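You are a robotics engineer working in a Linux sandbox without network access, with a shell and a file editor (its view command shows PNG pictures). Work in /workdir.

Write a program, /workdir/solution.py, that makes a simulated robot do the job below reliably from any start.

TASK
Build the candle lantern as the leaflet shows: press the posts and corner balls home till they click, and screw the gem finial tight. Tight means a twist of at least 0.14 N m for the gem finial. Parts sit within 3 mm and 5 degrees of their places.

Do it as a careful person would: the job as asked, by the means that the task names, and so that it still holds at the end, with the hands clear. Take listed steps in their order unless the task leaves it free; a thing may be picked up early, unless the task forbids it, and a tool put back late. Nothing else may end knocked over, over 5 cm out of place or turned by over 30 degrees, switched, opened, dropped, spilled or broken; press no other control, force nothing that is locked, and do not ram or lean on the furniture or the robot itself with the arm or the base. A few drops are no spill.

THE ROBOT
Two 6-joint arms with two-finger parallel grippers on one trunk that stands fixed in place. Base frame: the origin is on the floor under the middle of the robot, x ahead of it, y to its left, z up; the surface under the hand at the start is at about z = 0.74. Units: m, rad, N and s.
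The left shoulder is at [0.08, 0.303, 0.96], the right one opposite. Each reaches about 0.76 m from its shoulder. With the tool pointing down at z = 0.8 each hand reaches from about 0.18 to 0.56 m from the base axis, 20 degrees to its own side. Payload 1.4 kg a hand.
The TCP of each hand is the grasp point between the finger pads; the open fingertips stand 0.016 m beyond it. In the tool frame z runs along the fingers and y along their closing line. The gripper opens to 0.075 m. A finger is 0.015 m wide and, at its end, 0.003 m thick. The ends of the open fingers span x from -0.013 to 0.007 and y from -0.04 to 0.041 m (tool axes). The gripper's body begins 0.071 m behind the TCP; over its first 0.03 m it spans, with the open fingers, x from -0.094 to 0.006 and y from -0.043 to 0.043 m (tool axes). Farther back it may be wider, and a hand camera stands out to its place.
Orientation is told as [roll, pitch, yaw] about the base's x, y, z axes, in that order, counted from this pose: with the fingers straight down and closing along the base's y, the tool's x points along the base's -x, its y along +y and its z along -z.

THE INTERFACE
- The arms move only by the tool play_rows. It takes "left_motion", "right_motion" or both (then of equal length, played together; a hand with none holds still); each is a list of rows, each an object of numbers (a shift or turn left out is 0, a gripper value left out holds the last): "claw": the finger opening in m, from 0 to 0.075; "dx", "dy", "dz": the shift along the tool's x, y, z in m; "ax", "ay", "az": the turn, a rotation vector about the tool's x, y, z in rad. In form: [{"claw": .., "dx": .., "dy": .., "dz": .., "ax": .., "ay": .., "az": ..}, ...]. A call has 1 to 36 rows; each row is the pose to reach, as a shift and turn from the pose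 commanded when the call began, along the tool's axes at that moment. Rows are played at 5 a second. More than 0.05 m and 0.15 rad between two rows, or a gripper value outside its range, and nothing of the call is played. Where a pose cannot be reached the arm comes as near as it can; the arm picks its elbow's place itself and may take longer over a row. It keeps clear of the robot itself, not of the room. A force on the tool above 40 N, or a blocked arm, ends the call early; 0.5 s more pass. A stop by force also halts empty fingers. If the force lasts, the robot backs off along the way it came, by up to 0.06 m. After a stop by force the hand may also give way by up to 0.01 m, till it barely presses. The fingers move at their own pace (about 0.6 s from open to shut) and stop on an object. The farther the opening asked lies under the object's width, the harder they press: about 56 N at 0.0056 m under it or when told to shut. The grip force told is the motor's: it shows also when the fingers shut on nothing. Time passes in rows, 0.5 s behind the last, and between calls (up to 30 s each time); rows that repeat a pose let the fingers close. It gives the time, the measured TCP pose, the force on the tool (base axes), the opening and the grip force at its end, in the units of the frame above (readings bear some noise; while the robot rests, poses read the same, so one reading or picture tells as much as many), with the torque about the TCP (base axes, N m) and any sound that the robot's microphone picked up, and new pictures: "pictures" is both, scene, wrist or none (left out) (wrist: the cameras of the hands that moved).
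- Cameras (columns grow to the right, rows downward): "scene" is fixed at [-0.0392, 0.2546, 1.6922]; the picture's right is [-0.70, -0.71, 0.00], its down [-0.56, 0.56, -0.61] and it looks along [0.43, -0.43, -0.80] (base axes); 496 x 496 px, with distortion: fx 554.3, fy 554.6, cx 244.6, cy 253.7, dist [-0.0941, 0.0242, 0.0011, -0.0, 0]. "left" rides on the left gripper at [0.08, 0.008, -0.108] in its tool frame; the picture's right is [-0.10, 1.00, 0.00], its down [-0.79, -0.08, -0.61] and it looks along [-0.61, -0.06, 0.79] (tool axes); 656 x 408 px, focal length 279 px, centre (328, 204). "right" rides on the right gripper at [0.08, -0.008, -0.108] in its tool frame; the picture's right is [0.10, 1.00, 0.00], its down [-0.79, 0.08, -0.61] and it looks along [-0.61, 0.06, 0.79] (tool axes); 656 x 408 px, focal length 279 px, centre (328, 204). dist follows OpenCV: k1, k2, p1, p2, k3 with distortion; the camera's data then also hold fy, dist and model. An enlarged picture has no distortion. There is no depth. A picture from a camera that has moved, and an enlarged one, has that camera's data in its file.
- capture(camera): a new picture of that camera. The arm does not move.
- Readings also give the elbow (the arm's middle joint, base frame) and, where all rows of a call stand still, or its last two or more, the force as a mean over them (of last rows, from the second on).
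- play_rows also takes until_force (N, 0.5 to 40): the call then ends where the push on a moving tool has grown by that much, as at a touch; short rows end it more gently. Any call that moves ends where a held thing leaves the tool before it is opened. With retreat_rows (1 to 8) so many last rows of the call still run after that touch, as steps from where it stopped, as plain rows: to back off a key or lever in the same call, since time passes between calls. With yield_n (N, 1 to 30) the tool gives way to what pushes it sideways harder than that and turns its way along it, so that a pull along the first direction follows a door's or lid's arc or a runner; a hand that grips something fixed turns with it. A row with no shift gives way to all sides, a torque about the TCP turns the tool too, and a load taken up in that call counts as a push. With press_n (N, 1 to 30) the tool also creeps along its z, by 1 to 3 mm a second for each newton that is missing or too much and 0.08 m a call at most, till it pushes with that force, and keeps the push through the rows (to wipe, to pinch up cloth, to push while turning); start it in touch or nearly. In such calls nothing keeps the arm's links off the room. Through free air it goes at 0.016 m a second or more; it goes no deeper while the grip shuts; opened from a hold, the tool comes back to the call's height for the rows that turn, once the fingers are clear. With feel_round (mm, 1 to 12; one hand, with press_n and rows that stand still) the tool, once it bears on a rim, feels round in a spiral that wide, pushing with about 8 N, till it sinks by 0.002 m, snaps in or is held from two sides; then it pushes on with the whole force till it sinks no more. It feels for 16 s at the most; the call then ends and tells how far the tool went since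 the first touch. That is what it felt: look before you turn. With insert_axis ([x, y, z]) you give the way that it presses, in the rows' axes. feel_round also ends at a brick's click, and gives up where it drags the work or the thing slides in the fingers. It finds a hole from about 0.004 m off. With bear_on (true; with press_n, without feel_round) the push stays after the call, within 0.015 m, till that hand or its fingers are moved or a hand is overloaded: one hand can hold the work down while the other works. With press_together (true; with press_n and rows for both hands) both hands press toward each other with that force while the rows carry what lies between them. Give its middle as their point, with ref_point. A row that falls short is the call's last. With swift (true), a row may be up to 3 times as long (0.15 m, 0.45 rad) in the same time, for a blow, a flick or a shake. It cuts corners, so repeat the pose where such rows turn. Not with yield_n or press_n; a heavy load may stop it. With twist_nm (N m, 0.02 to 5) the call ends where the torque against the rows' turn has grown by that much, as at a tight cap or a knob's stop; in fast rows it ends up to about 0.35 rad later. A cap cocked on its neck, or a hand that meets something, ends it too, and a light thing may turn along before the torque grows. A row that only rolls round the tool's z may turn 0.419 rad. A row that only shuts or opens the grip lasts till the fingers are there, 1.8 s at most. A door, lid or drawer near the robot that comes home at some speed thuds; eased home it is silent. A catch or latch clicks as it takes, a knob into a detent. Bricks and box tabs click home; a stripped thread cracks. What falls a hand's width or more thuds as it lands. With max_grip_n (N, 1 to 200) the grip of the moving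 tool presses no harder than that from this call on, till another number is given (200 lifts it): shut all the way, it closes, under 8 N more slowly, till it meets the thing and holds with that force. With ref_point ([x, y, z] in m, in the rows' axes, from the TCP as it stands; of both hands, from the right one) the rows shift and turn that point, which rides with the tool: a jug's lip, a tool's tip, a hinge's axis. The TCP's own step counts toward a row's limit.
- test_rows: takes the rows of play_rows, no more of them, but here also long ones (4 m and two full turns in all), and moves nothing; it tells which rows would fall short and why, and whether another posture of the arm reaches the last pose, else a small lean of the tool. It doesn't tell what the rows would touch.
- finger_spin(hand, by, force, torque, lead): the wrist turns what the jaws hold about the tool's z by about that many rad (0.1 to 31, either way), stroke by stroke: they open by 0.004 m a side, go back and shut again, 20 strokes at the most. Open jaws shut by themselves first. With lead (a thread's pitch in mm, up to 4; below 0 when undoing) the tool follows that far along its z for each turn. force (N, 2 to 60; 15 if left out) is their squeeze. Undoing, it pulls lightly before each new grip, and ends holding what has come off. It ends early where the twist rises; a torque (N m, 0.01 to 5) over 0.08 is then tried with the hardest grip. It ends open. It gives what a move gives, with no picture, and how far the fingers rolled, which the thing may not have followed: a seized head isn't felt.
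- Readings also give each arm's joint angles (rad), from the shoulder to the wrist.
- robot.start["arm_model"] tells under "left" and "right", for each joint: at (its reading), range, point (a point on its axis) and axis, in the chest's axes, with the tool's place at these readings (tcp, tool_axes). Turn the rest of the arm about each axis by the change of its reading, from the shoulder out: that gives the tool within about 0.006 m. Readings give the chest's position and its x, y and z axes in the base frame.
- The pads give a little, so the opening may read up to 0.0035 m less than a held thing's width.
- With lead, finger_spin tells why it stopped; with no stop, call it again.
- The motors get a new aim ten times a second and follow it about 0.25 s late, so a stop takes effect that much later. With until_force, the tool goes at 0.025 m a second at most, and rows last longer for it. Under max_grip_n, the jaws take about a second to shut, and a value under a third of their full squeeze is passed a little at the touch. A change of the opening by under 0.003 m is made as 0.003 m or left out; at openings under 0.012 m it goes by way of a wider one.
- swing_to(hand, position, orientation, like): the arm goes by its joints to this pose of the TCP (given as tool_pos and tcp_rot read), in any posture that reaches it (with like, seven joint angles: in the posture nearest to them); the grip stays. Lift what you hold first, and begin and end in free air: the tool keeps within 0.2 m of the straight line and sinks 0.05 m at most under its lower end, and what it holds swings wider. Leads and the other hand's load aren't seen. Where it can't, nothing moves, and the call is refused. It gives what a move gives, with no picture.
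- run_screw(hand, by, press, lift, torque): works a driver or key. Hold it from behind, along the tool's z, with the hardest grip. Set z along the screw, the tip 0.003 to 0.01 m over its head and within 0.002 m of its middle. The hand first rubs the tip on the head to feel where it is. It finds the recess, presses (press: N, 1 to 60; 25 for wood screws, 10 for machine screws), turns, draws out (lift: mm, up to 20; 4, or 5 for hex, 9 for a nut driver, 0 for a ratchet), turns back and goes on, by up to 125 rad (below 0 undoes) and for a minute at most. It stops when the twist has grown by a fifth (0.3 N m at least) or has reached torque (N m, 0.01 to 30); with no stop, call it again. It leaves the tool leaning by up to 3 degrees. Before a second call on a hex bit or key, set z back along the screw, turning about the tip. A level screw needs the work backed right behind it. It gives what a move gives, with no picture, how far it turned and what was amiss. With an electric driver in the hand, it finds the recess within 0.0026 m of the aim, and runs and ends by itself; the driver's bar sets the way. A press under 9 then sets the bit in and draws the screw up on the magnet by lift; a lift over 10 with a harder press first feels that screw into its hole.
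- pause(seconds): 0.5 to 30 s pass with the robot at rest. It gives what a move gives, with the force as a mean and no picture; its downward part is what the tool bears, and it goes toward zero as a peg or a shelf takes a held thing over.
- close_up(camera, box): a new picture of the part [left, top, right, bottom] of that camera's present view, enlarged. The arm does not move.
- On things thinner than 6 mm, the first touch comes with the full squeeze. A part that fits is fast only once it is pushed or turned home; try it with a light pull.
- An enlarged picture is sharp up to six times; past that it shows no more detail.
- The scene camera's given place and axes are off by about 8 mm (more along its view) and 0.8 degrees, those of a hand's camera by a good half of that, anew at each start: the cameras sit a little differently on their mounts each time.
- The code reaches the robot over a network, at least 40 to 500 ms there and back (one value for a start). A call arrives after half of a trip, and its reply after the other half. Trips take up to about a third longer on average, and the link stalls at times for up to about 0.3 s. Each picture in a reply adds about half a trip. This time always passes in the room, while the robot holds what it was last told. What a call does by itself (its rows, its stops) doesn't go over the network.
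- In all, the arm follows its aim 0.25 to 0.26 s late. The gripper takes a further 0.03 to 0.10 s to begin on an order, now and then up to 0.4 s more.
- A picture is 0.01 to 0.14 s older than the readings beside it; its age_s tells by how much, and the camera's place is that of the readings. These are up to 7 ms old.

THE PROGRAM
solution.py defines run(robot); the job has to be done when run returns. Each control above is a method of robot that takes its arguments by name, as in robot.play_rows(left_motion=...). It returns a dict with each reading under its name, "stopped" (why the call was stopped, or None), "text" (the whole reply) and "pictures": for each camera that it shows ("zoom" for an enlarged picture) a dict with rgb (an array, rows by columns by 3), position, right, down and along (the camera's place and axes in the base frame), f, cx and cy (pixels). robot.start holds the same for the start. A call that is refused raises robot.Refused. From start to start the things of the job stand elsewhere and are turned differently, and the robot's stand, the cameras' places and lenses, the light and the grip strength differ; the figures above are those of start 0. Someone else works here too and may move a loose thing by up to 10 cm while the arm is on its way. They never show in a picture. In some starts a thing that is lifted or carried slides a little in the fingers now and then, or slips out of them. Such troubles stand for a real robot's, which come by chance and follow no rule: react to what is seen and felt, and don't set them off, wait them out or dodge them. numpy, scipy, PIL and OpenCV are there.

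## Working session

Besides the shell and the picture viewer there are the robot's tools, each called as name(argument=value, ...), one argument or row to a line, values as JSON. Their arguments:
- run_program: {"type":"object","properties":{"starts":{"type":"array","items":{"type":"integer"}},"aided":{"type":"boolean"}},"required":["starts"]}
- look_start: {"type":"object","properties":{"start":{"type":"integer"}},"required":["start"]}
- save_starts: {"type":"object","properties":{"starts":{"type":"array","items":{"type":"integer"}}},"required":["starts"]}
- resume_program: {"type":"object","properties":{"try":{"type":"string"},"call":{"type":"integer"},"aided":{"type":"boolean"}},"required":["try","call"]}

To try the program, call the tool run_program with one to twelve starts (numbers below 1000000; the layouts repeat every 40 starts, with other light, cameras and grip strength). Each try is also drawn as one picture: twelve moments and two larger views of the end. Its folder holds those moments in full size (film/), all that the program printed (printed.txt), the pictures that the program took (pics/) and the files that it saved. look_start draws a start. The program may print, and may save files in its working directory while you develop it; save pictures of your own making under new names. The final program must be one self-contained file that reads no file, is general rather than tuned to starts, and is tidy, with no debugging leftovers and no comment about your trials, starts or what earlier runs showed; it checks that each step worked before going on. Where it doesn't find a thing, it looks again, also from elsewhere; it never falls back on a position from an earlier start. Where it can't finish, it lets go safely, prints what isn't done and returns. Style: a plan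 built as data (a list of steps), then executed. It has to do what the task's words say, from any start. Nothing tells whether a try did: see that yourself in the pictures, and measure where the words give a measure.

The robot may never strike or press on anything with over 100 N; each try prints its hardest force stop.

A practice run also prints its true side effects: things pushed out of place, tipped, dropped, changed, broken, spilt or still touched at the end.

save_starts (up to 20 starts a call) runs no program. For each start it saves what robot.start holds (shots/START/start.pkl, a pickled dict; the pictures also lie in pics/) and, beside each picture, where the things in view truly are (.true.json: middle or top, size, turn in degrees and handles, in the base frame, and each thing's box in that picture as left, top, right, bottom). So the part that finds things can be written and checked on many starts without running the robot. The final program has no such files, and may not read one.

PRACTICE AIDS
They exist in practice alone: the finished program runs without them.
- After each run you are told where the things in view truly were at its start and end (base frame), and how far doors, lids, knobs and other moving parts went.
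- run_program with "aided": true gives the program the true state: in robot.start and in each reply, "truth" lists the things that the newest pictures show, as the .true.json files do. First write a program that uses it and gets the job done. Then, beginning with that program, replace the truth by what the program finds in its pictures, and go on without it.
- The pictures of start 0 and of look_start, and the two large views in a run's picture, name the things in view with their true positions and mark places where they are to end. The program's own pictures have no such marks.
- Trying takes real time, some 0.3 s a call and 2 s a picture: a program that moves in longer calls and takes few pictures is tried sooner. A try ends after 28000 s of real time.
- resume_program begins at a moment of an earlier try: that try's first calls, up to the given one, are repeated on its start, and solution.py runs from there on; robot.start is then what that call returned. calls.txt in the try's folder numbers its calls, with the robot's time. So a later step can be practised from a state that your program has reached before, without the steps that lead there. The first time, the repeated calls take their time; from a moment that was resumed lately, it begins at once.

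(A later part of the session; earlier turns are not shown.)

```bash
cd /workdir && cat dev/lg.sh; grep -n "CHECKPOINT\|TROUBLE" runs/054_start30/log.txt; grep -n "CHECKPOINT\|TROUBLE" runs/054_start38/log.txt; cat src/i_station.py
```

```text
#!/bin/bash
# lg.sh RUN START [from] [to] [grep -v pattern]
f=/workdir/runs/$(printf %03d $1)_start$2/log.txt; [ -f $f ] || f=$(ls /workdir/runs/$(printf %03d $1)_*/log.txt | head -1)
awk -v a=${3:-0} -v b=${4:-99999} '{if(substr($1,1,1)=="["){n=substr($1,2)+0} if(n>=a&&n<=b)print}' $f | sed -E 's/^\[([0-9]+) [0-9]+ [0-9]+s\]/\1/; s/ +/ /g; s/play_rows/pl/; s/measure/m/' | grep -Ev "${5:-^$}" | cut -c1-${W:-170}
6:[5 5 1s] CHECKPOINT arms calibrated
167:[142 235 68s] CHECKPOINT plinth within reach
192:[165 265 70s] CHECKPOINT cup in the ring
232:[198 309 74s] CHECKPOINT candle in the cup
270:[229 346 77s] CHECKPOINT far left post
323:[276 411 83s] CHECKPOINT far right post
387:[331 496 89s] TROUBLE far right post : the post 2 does not click
428:[364 536 92s] CHECKPOINT near left post
478:[405 598 97s] CHECKPOINT near right post
529:[450 666 104s] CHECKPOINT mirror pane at the back
693:[602 831 142s] CHECKPOINT end
6:[5 5 1s] CHECKPOINT arms calibrated
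127:[100 136 46s] TROUBLE arms calibrated : cannot find the frame
210:[161 223 66s] TROUBLE arms calibrated : the cameras do not agree where the plinth is
281:[222 308 86s] CHECKPOINT plinth within reach
283:[222 308 86s] CHECKPOINT cup in the ring
331:[262 350 91s] CHECKPOINT candle in the cup
378:[300 387 96s] CHECKPOINT far left post
427:[339 438 102s] CHECKPOINT far right post
476:[378 488 108s] CHECKPOINT near left post
546:[436 559 115s] CHECKPOINT near right post
588:[469 596 120s] CHECKPOINT mirror pane at the back
691:[564 674 143s] CHECKPOINT end


# ---------------------------------------------------------------------------
# The work station: getting about, looking and searching
# ---------------------------------------------------------------------------

KIT = {"plinth": PLINTH, "rack": FULL_RACK, "frame": FRAME, "roof": ROOF, "cup": CUP, "candle": CANDLE, "finial": FINIAL,
       **{f"ball {n}": BALL for n in (1, 2, 3, 4)}, "tray": TRAY, **{f"post {n}": POST for n in (1, 2, 3, 4)},
       "mirror": MIRROR, **{f"pane {n}": PANE for n in (1, 2, 3)}}
LEAFLET = Shape().solid([(x, y, z) for y in (-900, 900) for x, z in ((155, 0), (293, 260), (400, 0), (400, 260))])
UNSEEN = Shape().solid(box_corners((160, 700), (-900, 900), (740, 880))).add(LEAFLET, pose((0.33, 0, TABLE)))
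TABLE_SPOTS = np.array(list(itertools.product(np.arange(0.13, 0.66, 0.02), np.arange(-0.8, 0.7, 0.02), (TABLE + 0.015,))))
ON_TABLE = spread(np.array([2.5, 2.5, 0.1]) * MM, np.array([0.05, 0.05, 2.5]) * DEG)
PUSHED = spread(np.array([20, 20, 1]) * MM, np.array([0.4, 0.4, 12]) * DEG)
LOOSE = spread(2.5 * MM, 3 * DEG)
IN_SEAT = spread(0.4 * MM, 1.2 * DEG)
SURE = {FULL_RACK: 0.46, RACK: 0.45, TRAY: 0.5, BALL: 0.45, PLINTH: 0.52, FINIAL: 0.52}

# What is left of a body that is no longer seen: where it was, and what may still stand there.
Trace = collections.namedtuple("Trace", "parent middle ghosts")
# One way to do a thing: what it costs, the arm, the tool poses that it takes, and what else belongs to it.
Choice = collections.namedtuple("Choice", "cost arm tools details")


def untold(camera, body, shift, angle):
    """A spread of about this much in what a view tells little of: how a pane that is seen edge-on lies in its own plane,
    and how a ball leans whose hole does not show, unless that alters its outline."""
    T = body.pose()
    sight = unit(T[:3, 3] - camera.pose()[:3, 3])
    if body.kind is BALL and sight @ T[:3, 2] < 0.2:
        return block_diag(np.zeros((3, 3)), np.eye(3) - np.outer(sight, sight) * (sight @ T[:3, 2] > -0.2)) * (20 * angle) ** 2
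    edgewise = body.kind in (MIRROR, PANE) and abs(sight @ T[:3, 1]) < 0.25
    return edgewise * both(T) @ spread(shift * (X + Z), angle * Y) @ both(T).T


class Station:
    def __init__(self, robot):
        self.robot, self.rng = robot, np.random.default_rng(0)
        self.troubles = Trouble, robot.Refused, ValueError      # the last where an estimate breaks down
        self.start_afresh()

    def start_afresh(self):
        """Takes nothing as known but where each camera sees its own fingers."""
        self.belief, reply = Belief(), self.robot.pause(seconds=0.5)
        self.arms = [Arm(self.robot, self.belief, name, reply) for name in ("right", "left")]
        self.bodies = {name: Body(self.belief, kind, name) for name, kind in KIT.items()}
        self.plinth, self.rack, self.stocked = self.bodies["plinth"], self.bodies["rack"], False
        self.gold = [[] for _ in PANE_SLOTS]    # how golden the pane in each slot has looked so far
        self.lost, self.aim, self.shunned = {}, None, []
        self.front = math.inf   # the table is known to reach this near to the robot
        for arm in self.arms:
            arm.grip(14 * MM)
            self.look(arm, [arm])

    def other(self, arm):
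        return self.arms[arm is self.arms[0]]

    def located(self):
        return [body for body in self.bodies.values() if body.root().parent]

    def missing(self):
        return [body for body in self.bodies.values() if not body.parent]

    def holder(self):
        return next((arm for arm in self.arms if arm.held), None)

    def lose(self, body, why="is not where it should be"):
        """Gives up where a body is; it will be searched for around there."""
        ghosts = [(thing.shape, thing.pose()) for thing in self.located() if body in thing.line()]
        T, parent, body.parent = body.pose(), body.parent, None
        middle = moved(T, body.kind.middle)
        if parent in self.arms:
            parent.held, parent, ghosts, body.T = None, None, [], T
        self.lost[body] = Trace(parent, middle, ghosts)
        raise Trouble(f"the {body.name} {why}")

    # Getting about

    def room(self, arm=None, without=(), other_at=None):
        """What stands on the table; for a given arm also the other arm, where it is or with its tool at a pose."""
        things = [(body.shape, body.pose()) for body in self.located()
                  if body not in without and body.root().parent is self.belief]
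        things += [ghost for trace in self.lost.values() for ghost in trace.ghosts]
        things.append((LEAFLET, pose(self.rack.T[:3, 3])) if self.rack.parent else (UNSEEN, np.eye(4)))
        other = arm and self.other(arm)
        return Room(things, other and other.obstacle(other.pose() if other_at is None else other_at), self.shunned)

    def travel(self, arm, T, claw=None):
        """Takes the tool to T along a free path; where the robot will not follow it, along one farther from the other arm."""
        self.aim = arm.chain, T
        if arm.chain.solve(T)[1] < -0.05:
            raise Trouble(f"the place is out of the {arm.name} arm's reach")
        room = self.room(arm)
        early = claw if room.clearance(arm.chain, arm.posture()[None], arm.spheres(claw))[0] > 0 else None
        for room.wariness in (2.4, 2.4, 5, 1):
            path = room.path(arm.chain, arm.posture(), arm.chain.solve(T)[0], arm.spheres(early), self.rng)
            if path and arm.swing([arm.joints_for(arm.chain.tool(q))[0] for q in path], early):
                raise Trouble(f"the {arm.name} arm was stopped ({arm.reply['stopped']})")
            if np.linalg.norm(gap(T, arm.pose()) * (1, 1, 1, 0.05, 0.05, 0.05)) < 16 * MM:
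                return arm.grip(claw) if claw != early else None
            log("NOT THERE", path and len(path), gap(T, arm.pose()) / U, arm.q, arm.joints_for(T), arm.reply[arm.name + "_joint angles"])
        raise Trouble(f"the {arm.name} arm finds no way to its place")

    def park(self, arm, first=True):
        """Takes the arm to its own side; if its way is barred, the other arm goes before it."""
        side = np.sign(arm.chain.base[1])
        T = tool_pose((0.23, 0.54 * side, 1.0), 0.9 * side)
        try:
            if np.linalg.norm(gap(T, arm.pose())[:3]) > 0.05:
                self.travel(arm, T)
        except Trouble:
            if not first:
                raise
            for mover in (self.other(arm), arm):
                self.park(mover, False)

    def choose(self, choices, tries=30):
        """The cheapest choice that the robot agrees to, if any; a refusal also counts against the choices like it."""
        choices = [choice for choice in choices if choice.cost < NEVER]
        costs, ends = np.array([choice.cost for choice in choices]), np.array([choice.tools[-1] for choice in choices])
        for _ in range(min(tries, len(choices))):
            best = costs.argmin()
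            _, arm, tools, _ = choices[best]
            if not self.other(arm).held:
                self.park(self.other(arm))
            if arm.reaches(tools):
                return choices[best]
            costs += 2 * likeness(ends, tools[-1]) * [choice.arm is arm for choice in choices]
            costs[best] = math.inf

    # Looking

    def screens(self, camera, body, T=None):
        """All that may stand between a camera and a body."""
        eye = camera.pose()[:3, 3]
        middle, radius = (body.pose()[:3, 3], 0.05) if body in self.arms else (
            moved(body.pose() if T is None else T, body.kind.middle), body.kind.radius)
        screens = [(arm.shape, arm.pose(), (0.8 if arm.camera is camera else 2) * MM)
                   for arm in self.arms if arm is not body and np.linalg.norm(arm.pose()[:3, 3] - eye) < 0.45]
        screens.append((STAND, np.eye(4), 0))
        for thing in self.located():
            centre = moved(thing.pose(), thing.kind.middle)
            nearest = eye + (middle - eye) * np.clip((centre - eye) @ (middle - eye) / np.sum((middle - eye) ** 2), 0, 1)
            if thing is not body and np.linalg.norm(centre - nearest) < radius + thing.kind.radius and thing.kind is not TRAY:
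                screens.append((thing.shape, thing.pose(), -MM if thing is getattr(body, "parent", None) else 0.6 * MM))
        return screens

    def learn(self, camera, body, fit):
        """Takes a fit into the belief; a body that is not where it was thought to be has shifted."""
        if body.kind is BALL and fit.T[:3, 2] @ body.pose()[:3, 2] < 0.97:
            body.T = pose(body.T[:3, 3], (inv(body.parent.pose()) @ fit.T)[:3, :3])
            body.loosen(spread(0, 10 * DEG))
        sight = fit.T[:3, 3] - camera.pose()[:3, 3]
        bias = spread(0.1 * MM, 0.15 * DEG) + block_diag(0.004 ** 2 * np.outer(sight, sight), np.zeros((3, 3)))
        soften = np.linalg.inv(np.eye(6) + fit.info @ (bias + untold(camera, body, 2 * MM, 2 * DEG)))
        info, pull = soften @ fit.info, soften @ (fit.info @ gap(fit.T, body.pose()) + fit.pull)
        for looser in (1, 4, 25, 0):
            H, cov = self.belief.relation(body, camera)
            weighed = np.linalg.solve(np.eye(6) + info @ cov, pull)
            fit.surprise = weighed @ cov @ weighed
            if fit.surprise < 22 or not looser or body in self.arms:
                break
            for shifted in {body, body.root()}:
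                shifted.loosen(looser * shifted.play)
        self.belief.update(H, info, pull)

    def measure(self, camera, picture, body, strict=False):
        """Fits a body to the picture near where it is expected. None if it is out of sight, else whether it is there."""
        slack = 0.15 if body.kind in (MIRROR, PANE) and body.parent is camera.parent else 0.5
        cov, screens = 3 * self.belief.relation(body, camera)[1] + spread(slack * MM, slack * DEG), self.screens(camera, body)
        play = np.zeros((6, 6))
        for link in {body, body.root()} if body not in self.arms else ():
            outer = carry(link.pose(), body.pose()) @ both(link.parent.pose())
            play += outer @ link.play @ outer.T
        sure = SURE.get(body.kind, 0.56)
        stiffness = untold(camera, body, 0.4 / MM, 0.6 / DEG)
        near, far = (np.linalg.inv(np.linalg.inv(cov + more * play) + stiffness) for more in (1, 12))
        fit = fit_part(picture, camera.pose(), body, body.pose(), near, screens)
        if fit.support < sure + 0.1 and fit.seen > 0.12:
            farther = fit_part(picture, camera.pose(), body, body.pose(), far, screens)
            fit = farther if farther.support > max(sure, fit.support + 0.08) and farther.evidence > fit.evidence else fit
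        self.fit = fit  #dev
        if fit.seen < (0.4 if strict and fit.support < 0.7 else 0.22 if body.kind in (MIRROR, PANE, POST) else 0.12):
            return None
        astray = np.linalg.norm(gap(fit.T, body.pose())[:3]) > 15 * MM
        if astray and (self.ends_match(camera, picture, fit.T) < 0.1 if body.kind is RACK
                       else fit.seen < 0.3 and fit.support < sure + 0.2):
            return None
        there = bool(fit.support > sure - (0 if strict or astray else 0.12))
        if there:
            self.learn(camera, body, fit)
        return there

    def look(self, arm, *groups, strict=False):
        """One close picture for each group of bodies; tells for each body what measure does."""
        seen = {}
        for group in groups:
            points = [moved(body.pose(), np.vstack(body.shape.corners[:2] + body.shape.corners[4:6] if body in self.arms
                                                   else body.shape.corners)) for body in group]
            picture = arm.camera.shoot(np.vstack(points), 4.5)
            for body in group:
                seen[body] = self.measure(arm.camera, picture, body, strict)
        return seen

    # Searching

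    def vacant(self, spots):
        """Whether a thing that is still missing could lie at each spot."""
        free = np.all((spots[:, :2] > TABLE_SPOTS[0, :2]) & (spots[:, :2] < TABLE_SPOTS[-1, :2]), axis=1)
        for body in self.located():
            if body.parent is self.belief and body.kind not in (RACK, TRAY):
                free &= np.linalg.norm(spots - moved(body.T, body.kind.middle), axis=1) > max(0.6 * body.kind.radius, 18 * MM)
        return free & (LEAFLET.distance(spots - self.rack.T[:3, 3]) > 0 if self.rack.parent else True)

    def underlying(self, spots):
        """Whether the tray of the loose parts could have its middle at each spot."""
        parts = [body.T[:2, 3] for body in self.located() if body.parent is self.belief and body.kind not in FLAT]
        return np.linalg.norm(spots[:, :2] - np.mean(parts or [(0, 0)], axis=0), axis=1) < 0.15 * (len(parts) > 3)

    def ends_match(self, camera, picture, T):
        """How much better the ends of the mat suit the rack at T than one place along, where it looks much the same."""
        points = moved(T, MAT_ENDS.reshape(-1, 3))
        slate = picture.share(SLATE, picture.project(moved(inv(camera.pose()), points))[:, None])
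        votes = ((slate - 0.35) * camera.covers(camera.parent.pose()[None], points, 2)[0]).reshape(4, -1).mean(1)
        return min(votes[0] - votes[1], votes[2] - votes[3])

    def examine(self, camera, wide, body, guess):
        """The best fit of a missing body to a close picture of a place, over all the ways that it can lie."""
        kind, middle = body.kind, moved(guess, body.kind.middle)
        picture, guesses = wide, [guess]
        if kind.radius < 0.12:
            picture = camera.shoot(middle + 1.2 * kind.radius * np.vstack([np.eye(3), -np.eye(3)]))
            near = sightings(picture, camera.pose(), kind, kind.rests,
                             lambda spots: np.linalg.norm(spots - middle, axis=1) < 8 * MM + 0.25 * kind.radius)
            guesses = [T for _, T in near[:2 * len(kind.rests)]] or guesses
        if kind is FULL_RACK:
            guesses = [max((guess @ pose(places * RACK_PITCH * MM * X) for places in (0, -1, 1)),
                           key=lambda T: self.ends_match(camera, wide, T))]
        J = camera.jacobian()[3:5]
        askew, sight = math.sqrt(np.trace(J @ self.belief.cov @ J.T)), middle - camera.pose()[:3, 3]
        lean = math.hypot(askew, (0.5 if kind in FLAT else 9) * DEG)
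        cov = spread(2 * MM + 0.02 * kind.radius, (lean, lean, 6 * DEG))
        cov[:3, :3] += np.outer(sight, sight) * (0.02 ** 2 + askew ** 2)
        screens = self.screens(camera, body, guess)
        fits = [(fit_part(picture, camera.pose(), body, T, cov, screens, 2), T) for T in guesses]
        fit, T = max(fits, key=lambda entry: entry[0].evidence)
        if kind not in FLAT and 0.35 < fit.support < 0.7:
            fit, T = max((fit, T), (fit_part(picture, camera.pose(), body, fit.T, cov, screens, 2), fit.T),
                         key=lambda entry: entry[0].evidence)
        T = min([T] + [T @ echo for echo in kind.echoes], key=lambda place: np.linalg.norm(gap(fit.T, place)[:3]))
        self.picture, self.fit = picture, fit  #dev
        fit.colour = picture.share(kind.tint, picture.project(moved(inv(camera.pose()) @ fit.T, kind.core)))
        return fit, T, picture

    def identify(self, camera, wide, bodies, rests):
        """Looks in a picture for missing bodies of one kind."""
        kind = bodies[0].kind
        allowed = self.underlying if kind is TRAY else self.vacant
        for score, guess in sightings(wide, camera.pose(), kind, kind.rests[:rests], allowed)[:len(bodies) + 3]:
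            middle = moved(guess, kind.middle)[None]
            hidden = any(shape.hides(moved(inv(T), camera.pose()[:3, 3]), moved(inv(T), middle), 2 * MM)[0]
                         for shape, T, _ in self.screens(camera, bodies[0], guess)) and kind.radius < 0.12
            if score < 0.3 or hidden or not allowed(middle)[0]:
                continue
            fit, T, picture = self.examine(camera, wide, bodies[0], guess)
            enough = 0.4 if kind is FULL_RACK or fit.support > (0.74 if kind is TRAY else 0.88) else 0.58
            if (fit.support > SURE.get(kind, 0.6) and fit.seen > enough and allowed(moved(fit.T, kind.middle)[None])[0]
                    and fit.colour > (0.4 if kind is TRAY or fit.support > 0.74 else 0.65)
                    and (kind is not FULL_RACK or self.ends_match(camera, wide, fit.T) > 0.1)):
                body, flat = bodies.pop(0), kind in FLAT
                self.lost.pop(body, None)
                if kind is PLINTH:
                    same = min((pose(R=R) for R in QUARTERS), key=lambda quarter: abs(yaw_of(inv(body.T) @ T @ quarter)))
                    T, fit = T @ same, fit_part(picture, camera.pose(), body, fit.T @ same, IN_SEAT, ())
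                lean = (0.05 if flat else 8) * DEG
                body.put(self.belief, T, spread((0.05, 0.05, (0.1 if flat else 5) * MM), (lean, lean, 15 * DEG)),
                         ON_TABLE if flat else LOOSE)
                self.learn(camera, body, fit)
                if kind is FULL_RACK:
                    body.kind = RACK
                    for post, hole in zip([post for post in self.missing() if post.kind is POST], POST_HOLES):
                        post.put(body, hole, IN_SEAT)
                if not bodies:
                    return

    def look_again(self, arm, wide, body):
        """A body that seemed gone may be found at its old place from another side, or near it with all that it bears."""
        (body.parent, middle, ghosts), before, camera = self.lost[body], body.T, arm.camera
        shown = body in self.located() and camera.lens.shows(moved(inv(camera.pose()), middle), 40)
        found = shown and self.look(arm, [body], strict=True)[body]
        if shown and not found and len(ghosts) > 1 and body.parent is self.belief:
            whole = functools.reduce(lambda shape, ghost: shape.add(ghost[0], inv(ghosts[0][1]) @ ghost[1]), ghosts, Shape())
            fingers = [(arm.shape, arm.pose(), MM)]
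            fit = max((fit_shape([wide], camera.pose(), whole, nudged(before, np.r_[x, y, 0, 0, 0, 0]), PUSHED, fingers)
                       for x, y in itertools.product((-0.05, 0, 0.05), repeat=2)), key=lambda entry: entry.evidence)
            log("WHOLE", fit.support, fit.seen, gap(fit.T, before) / U)
            body.T = nudged(before, gap(fit.T, before) * (1, 1, 0, 0, 0, 1))
            body.loosen(ON_TABLE)
            found = self.look(arm, [body], strict=True)[body]
        if found:
            del self.lost[body]
        else:
            body.parent, body.T = None, before

    def stock_rack(self, camera, picture):
        """The rack's slots hold the panes; the golden one is the mirror."""
        for slot, shares in zip(PANE_SLOTS, self.gold):
            border = moved(self.rack.T @ slot, PANE.core)
            border = border[camera.covers(camera.parent.pose()[None], border, 10)[0]]
            if len(border) > len(PANE.core) / 2:
                shares.append(picture.share(GOLD, picture.project(moved(inv(camera.pose()), border))))
        gold = np.array([np.mean(shares or [0]) * math.sqrt(min(map(len, self.gold))) for shares in self.gold])
        self.stocked = np.sort(gold)[-1] > 1.5 * np.sort(gold)[-2] + 0.35
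        panes = [body for body in self.bodies.values() if body.kind in (MIRROR, PANE)]
        for pane, slot in zip(panes, np.argsort(-gold)) if self.stocked else ():
            pane.put(self.rack, PANE_SLOTS[slot], spread(np.array([0.5, 2, 0.3]) * MM, np.array([0.2, 2.5, 0.6]) * DEG))

    def find_front(self, arm, picture):
        """Follows the bright table top from the rack towards the robot, as far as this picture shows it."""
        xs = self.rack.T[0, 3] - np.arange(0.14, 0.3, 0.004)
        spots = np.array(list(itertools.product(xs, np.arange(-0.5, 0.4, 0.01), (TABLE,))))
        shown = arm.camera.covers(arm.pose()[None], spots).reshape(len(xs), -1)
        bright = picture.share(TOP, picture.project(moved(inv(arm.camera.pose()), spots))[:, None]).reshape(len(xs), -1)
        top = (bright * shown).sum(1) > np.maximum(7, 0.4 * shown.sum(1))
        self.front = min(self.front, xs[np.argmin(np.r_[top[2:], False]) + 1])

    def settle(self, body):
        """A loose thing rests on the table or on a mat; at a mat's edge it is at least no lower than the table."""
        T = body.pose()
        corners = moved(T, body.kind.corners)
        ground = Room([(mat.shape, mat.T) for mat in self.located() if mat.kind in (RACK, TRAY)]).heights(corners)[:, 0]
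        above = corners[:, 2] - ground.min()
        if body.parent is self.belief and -15 * MM < above.min() < 7 * MM * (np.ptp(ground) < MM):
            H = body.jacobian()[2:3] + np.cross(corners[above.argmin()] - T[:3, 3], UP) @ body.jacobian()[3:]
            info = np.array([[(1.2 * MM) ** -2]])
            self.belief.update(H, info, info[0] * -above.min())

    def viewpoints(self, arm, spots=TABLE_SPOTS, most=200):
        """Tool poses high over the table, and how well each shows each of the spots."""
        side, draw = np.sign(arm.chain.base[1]), self.rng.uniform
        tools = np.array([tool_pose(arm.chain.base * [1, 1, 0] + turn(UP * swing) @ (draw(0.2, 0.42), 0, draw(0.97, 1.05)),
                                    swing + draw(-1.8, 1.8), draw(-0.45, 0.2))
                          for swing in side * draw(-1.2, 1.0, 900)])
        tools = tools[self.room().costs(arm.chain, tools, arm.spheres(), least=18 * MM) < 2][:most]
        distances = np.linalg.norm(spots - (tools @ arm.camera.T)[:, None, :3, 3], axis=-1)
        return [(arm, T) for T in tools], arm.camera.covers(tools, spots) * np.clip(2.6 - 4.5 * distances, 0, 1)

    def visit(self, arm, T):
        """Takes a wide picture from a viewpoint, if the arm can go there, and measures the large bodies in it."""
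        self.park(self.other(arm))
        if arm.reaches([T]):
            self.travel(arm, T, None if arm.opening < 20 * MM else 14 * MM)
            wide = arm.camera.shoot()
            for body in self.located():
                if body.kind in FLAT:
                    self.measure(arm.camera, wide, body, strict=True)
            return wide

    def calibrate(self, step):
        """Each camera looks at the plinth in postures that differ much, which shows how the arms truly stand. If one
        misses it, some earlier sighting may have been false."""
        for arm in self.arms:
            views, shown = self.viewpoints(arm, moved(self.plinth.pose(), skin(PLINTH)), None)
            postures, novelty = arm.chain.solve(np.array([T for _, T in views]))[0] * (2, 3, 2, 2, 2, 1), 1
            for _ in range(3):
                best = (shown.mean(1) ** 3 * novelty).argmax()
                novelty = np.minimum(novelty, np.linalg.norm(postures - postures[best], axis=1) / 3)
                if self.visit(*views[best]) and self.look(arm, [self.plinth], strict=True)[self.plinth] is False:
                    self.start_afresh()
                    raise Trouble("the cameras do not agree where the plinth is")
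        return True

    def search(self, wanted):
        """Looks from one place after another till the wanted bodies are found."""
        if not wanted:
            return
        views, shown = zip(*(self.viewpoints(arm) for arm in self.arms if not arm.held))
        views, shown = sum(views, []), np.vstack(shown)
        eyes = np.array([(T @ arm.camera.T)[:3, 3] for arm, T in views])
        chances = 0.1 + np.exp(-np.sum((TABLE_SPOTS - (0.4, -0.12, TABLE)) ** 2 / np.array([0.2, 0.5, 1]) ** 2, axis=1))
        for trace in self.lost.values():
            chances += 30 * np.exp(-np.sum((TABLE_SPOTS - trace.middle)[:, :2] ** 2, axis=1) / 0.13 ** 2)
        for _ in range(16):
            if all(body.parent for body in wanted):
                return
            if self.rack.parent and not self.stocked:
                chances += np.linalg.norm(TABLE_SPOTS - moved(self.rack.T, RACK.middle), axis=1) < 0.12
            best = (shown @ (chances * self.vacant(TABLE_SPOTS))).argmax()
            arm, T = views[best]
            chances *= 1 - 0.75 * shown[best]
            shown[np.linalg.norm(eyes - eyes[best], axis=1) < 0.07] *= 0.4
            wide = self.visit(arm, T)
            if not wide:
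                continue
            for body in list(self.lost):
                self.look_again(arm, wide, body)
            for kind in dict.fromkeys(body.kind for body in self.missing()):
                bodies = [body for body in self.missing() if body.kind is kind]
                if kind is MIRROR and self.rack.parent and not self.stocked:
                    self.stock_rack(arm.camera, wide)
                elif bodies and (self.rack.parent or kind in (PLINTH, FULL_RACK)) and (self.stocked or kind is not PANE):
                    self.identify(arm.camera, wide, bodies, 1 if kind is FINIAL else None)
            if self.rack.parent:
                self.find_front(arm, wide)
                log("FRONT", self.front / MM, (self.rack.T[0, 3] - self.front) / MM)
        self.bodies = {name: body for name, body in self.bodies.items() if body.parent or body.kind is not TRAY}
        unfound = [body.name for body in wanted if body in self.missing()]
        if unfound:
            raise Trouble("cannot find the " + ", ".join(unfound))
```

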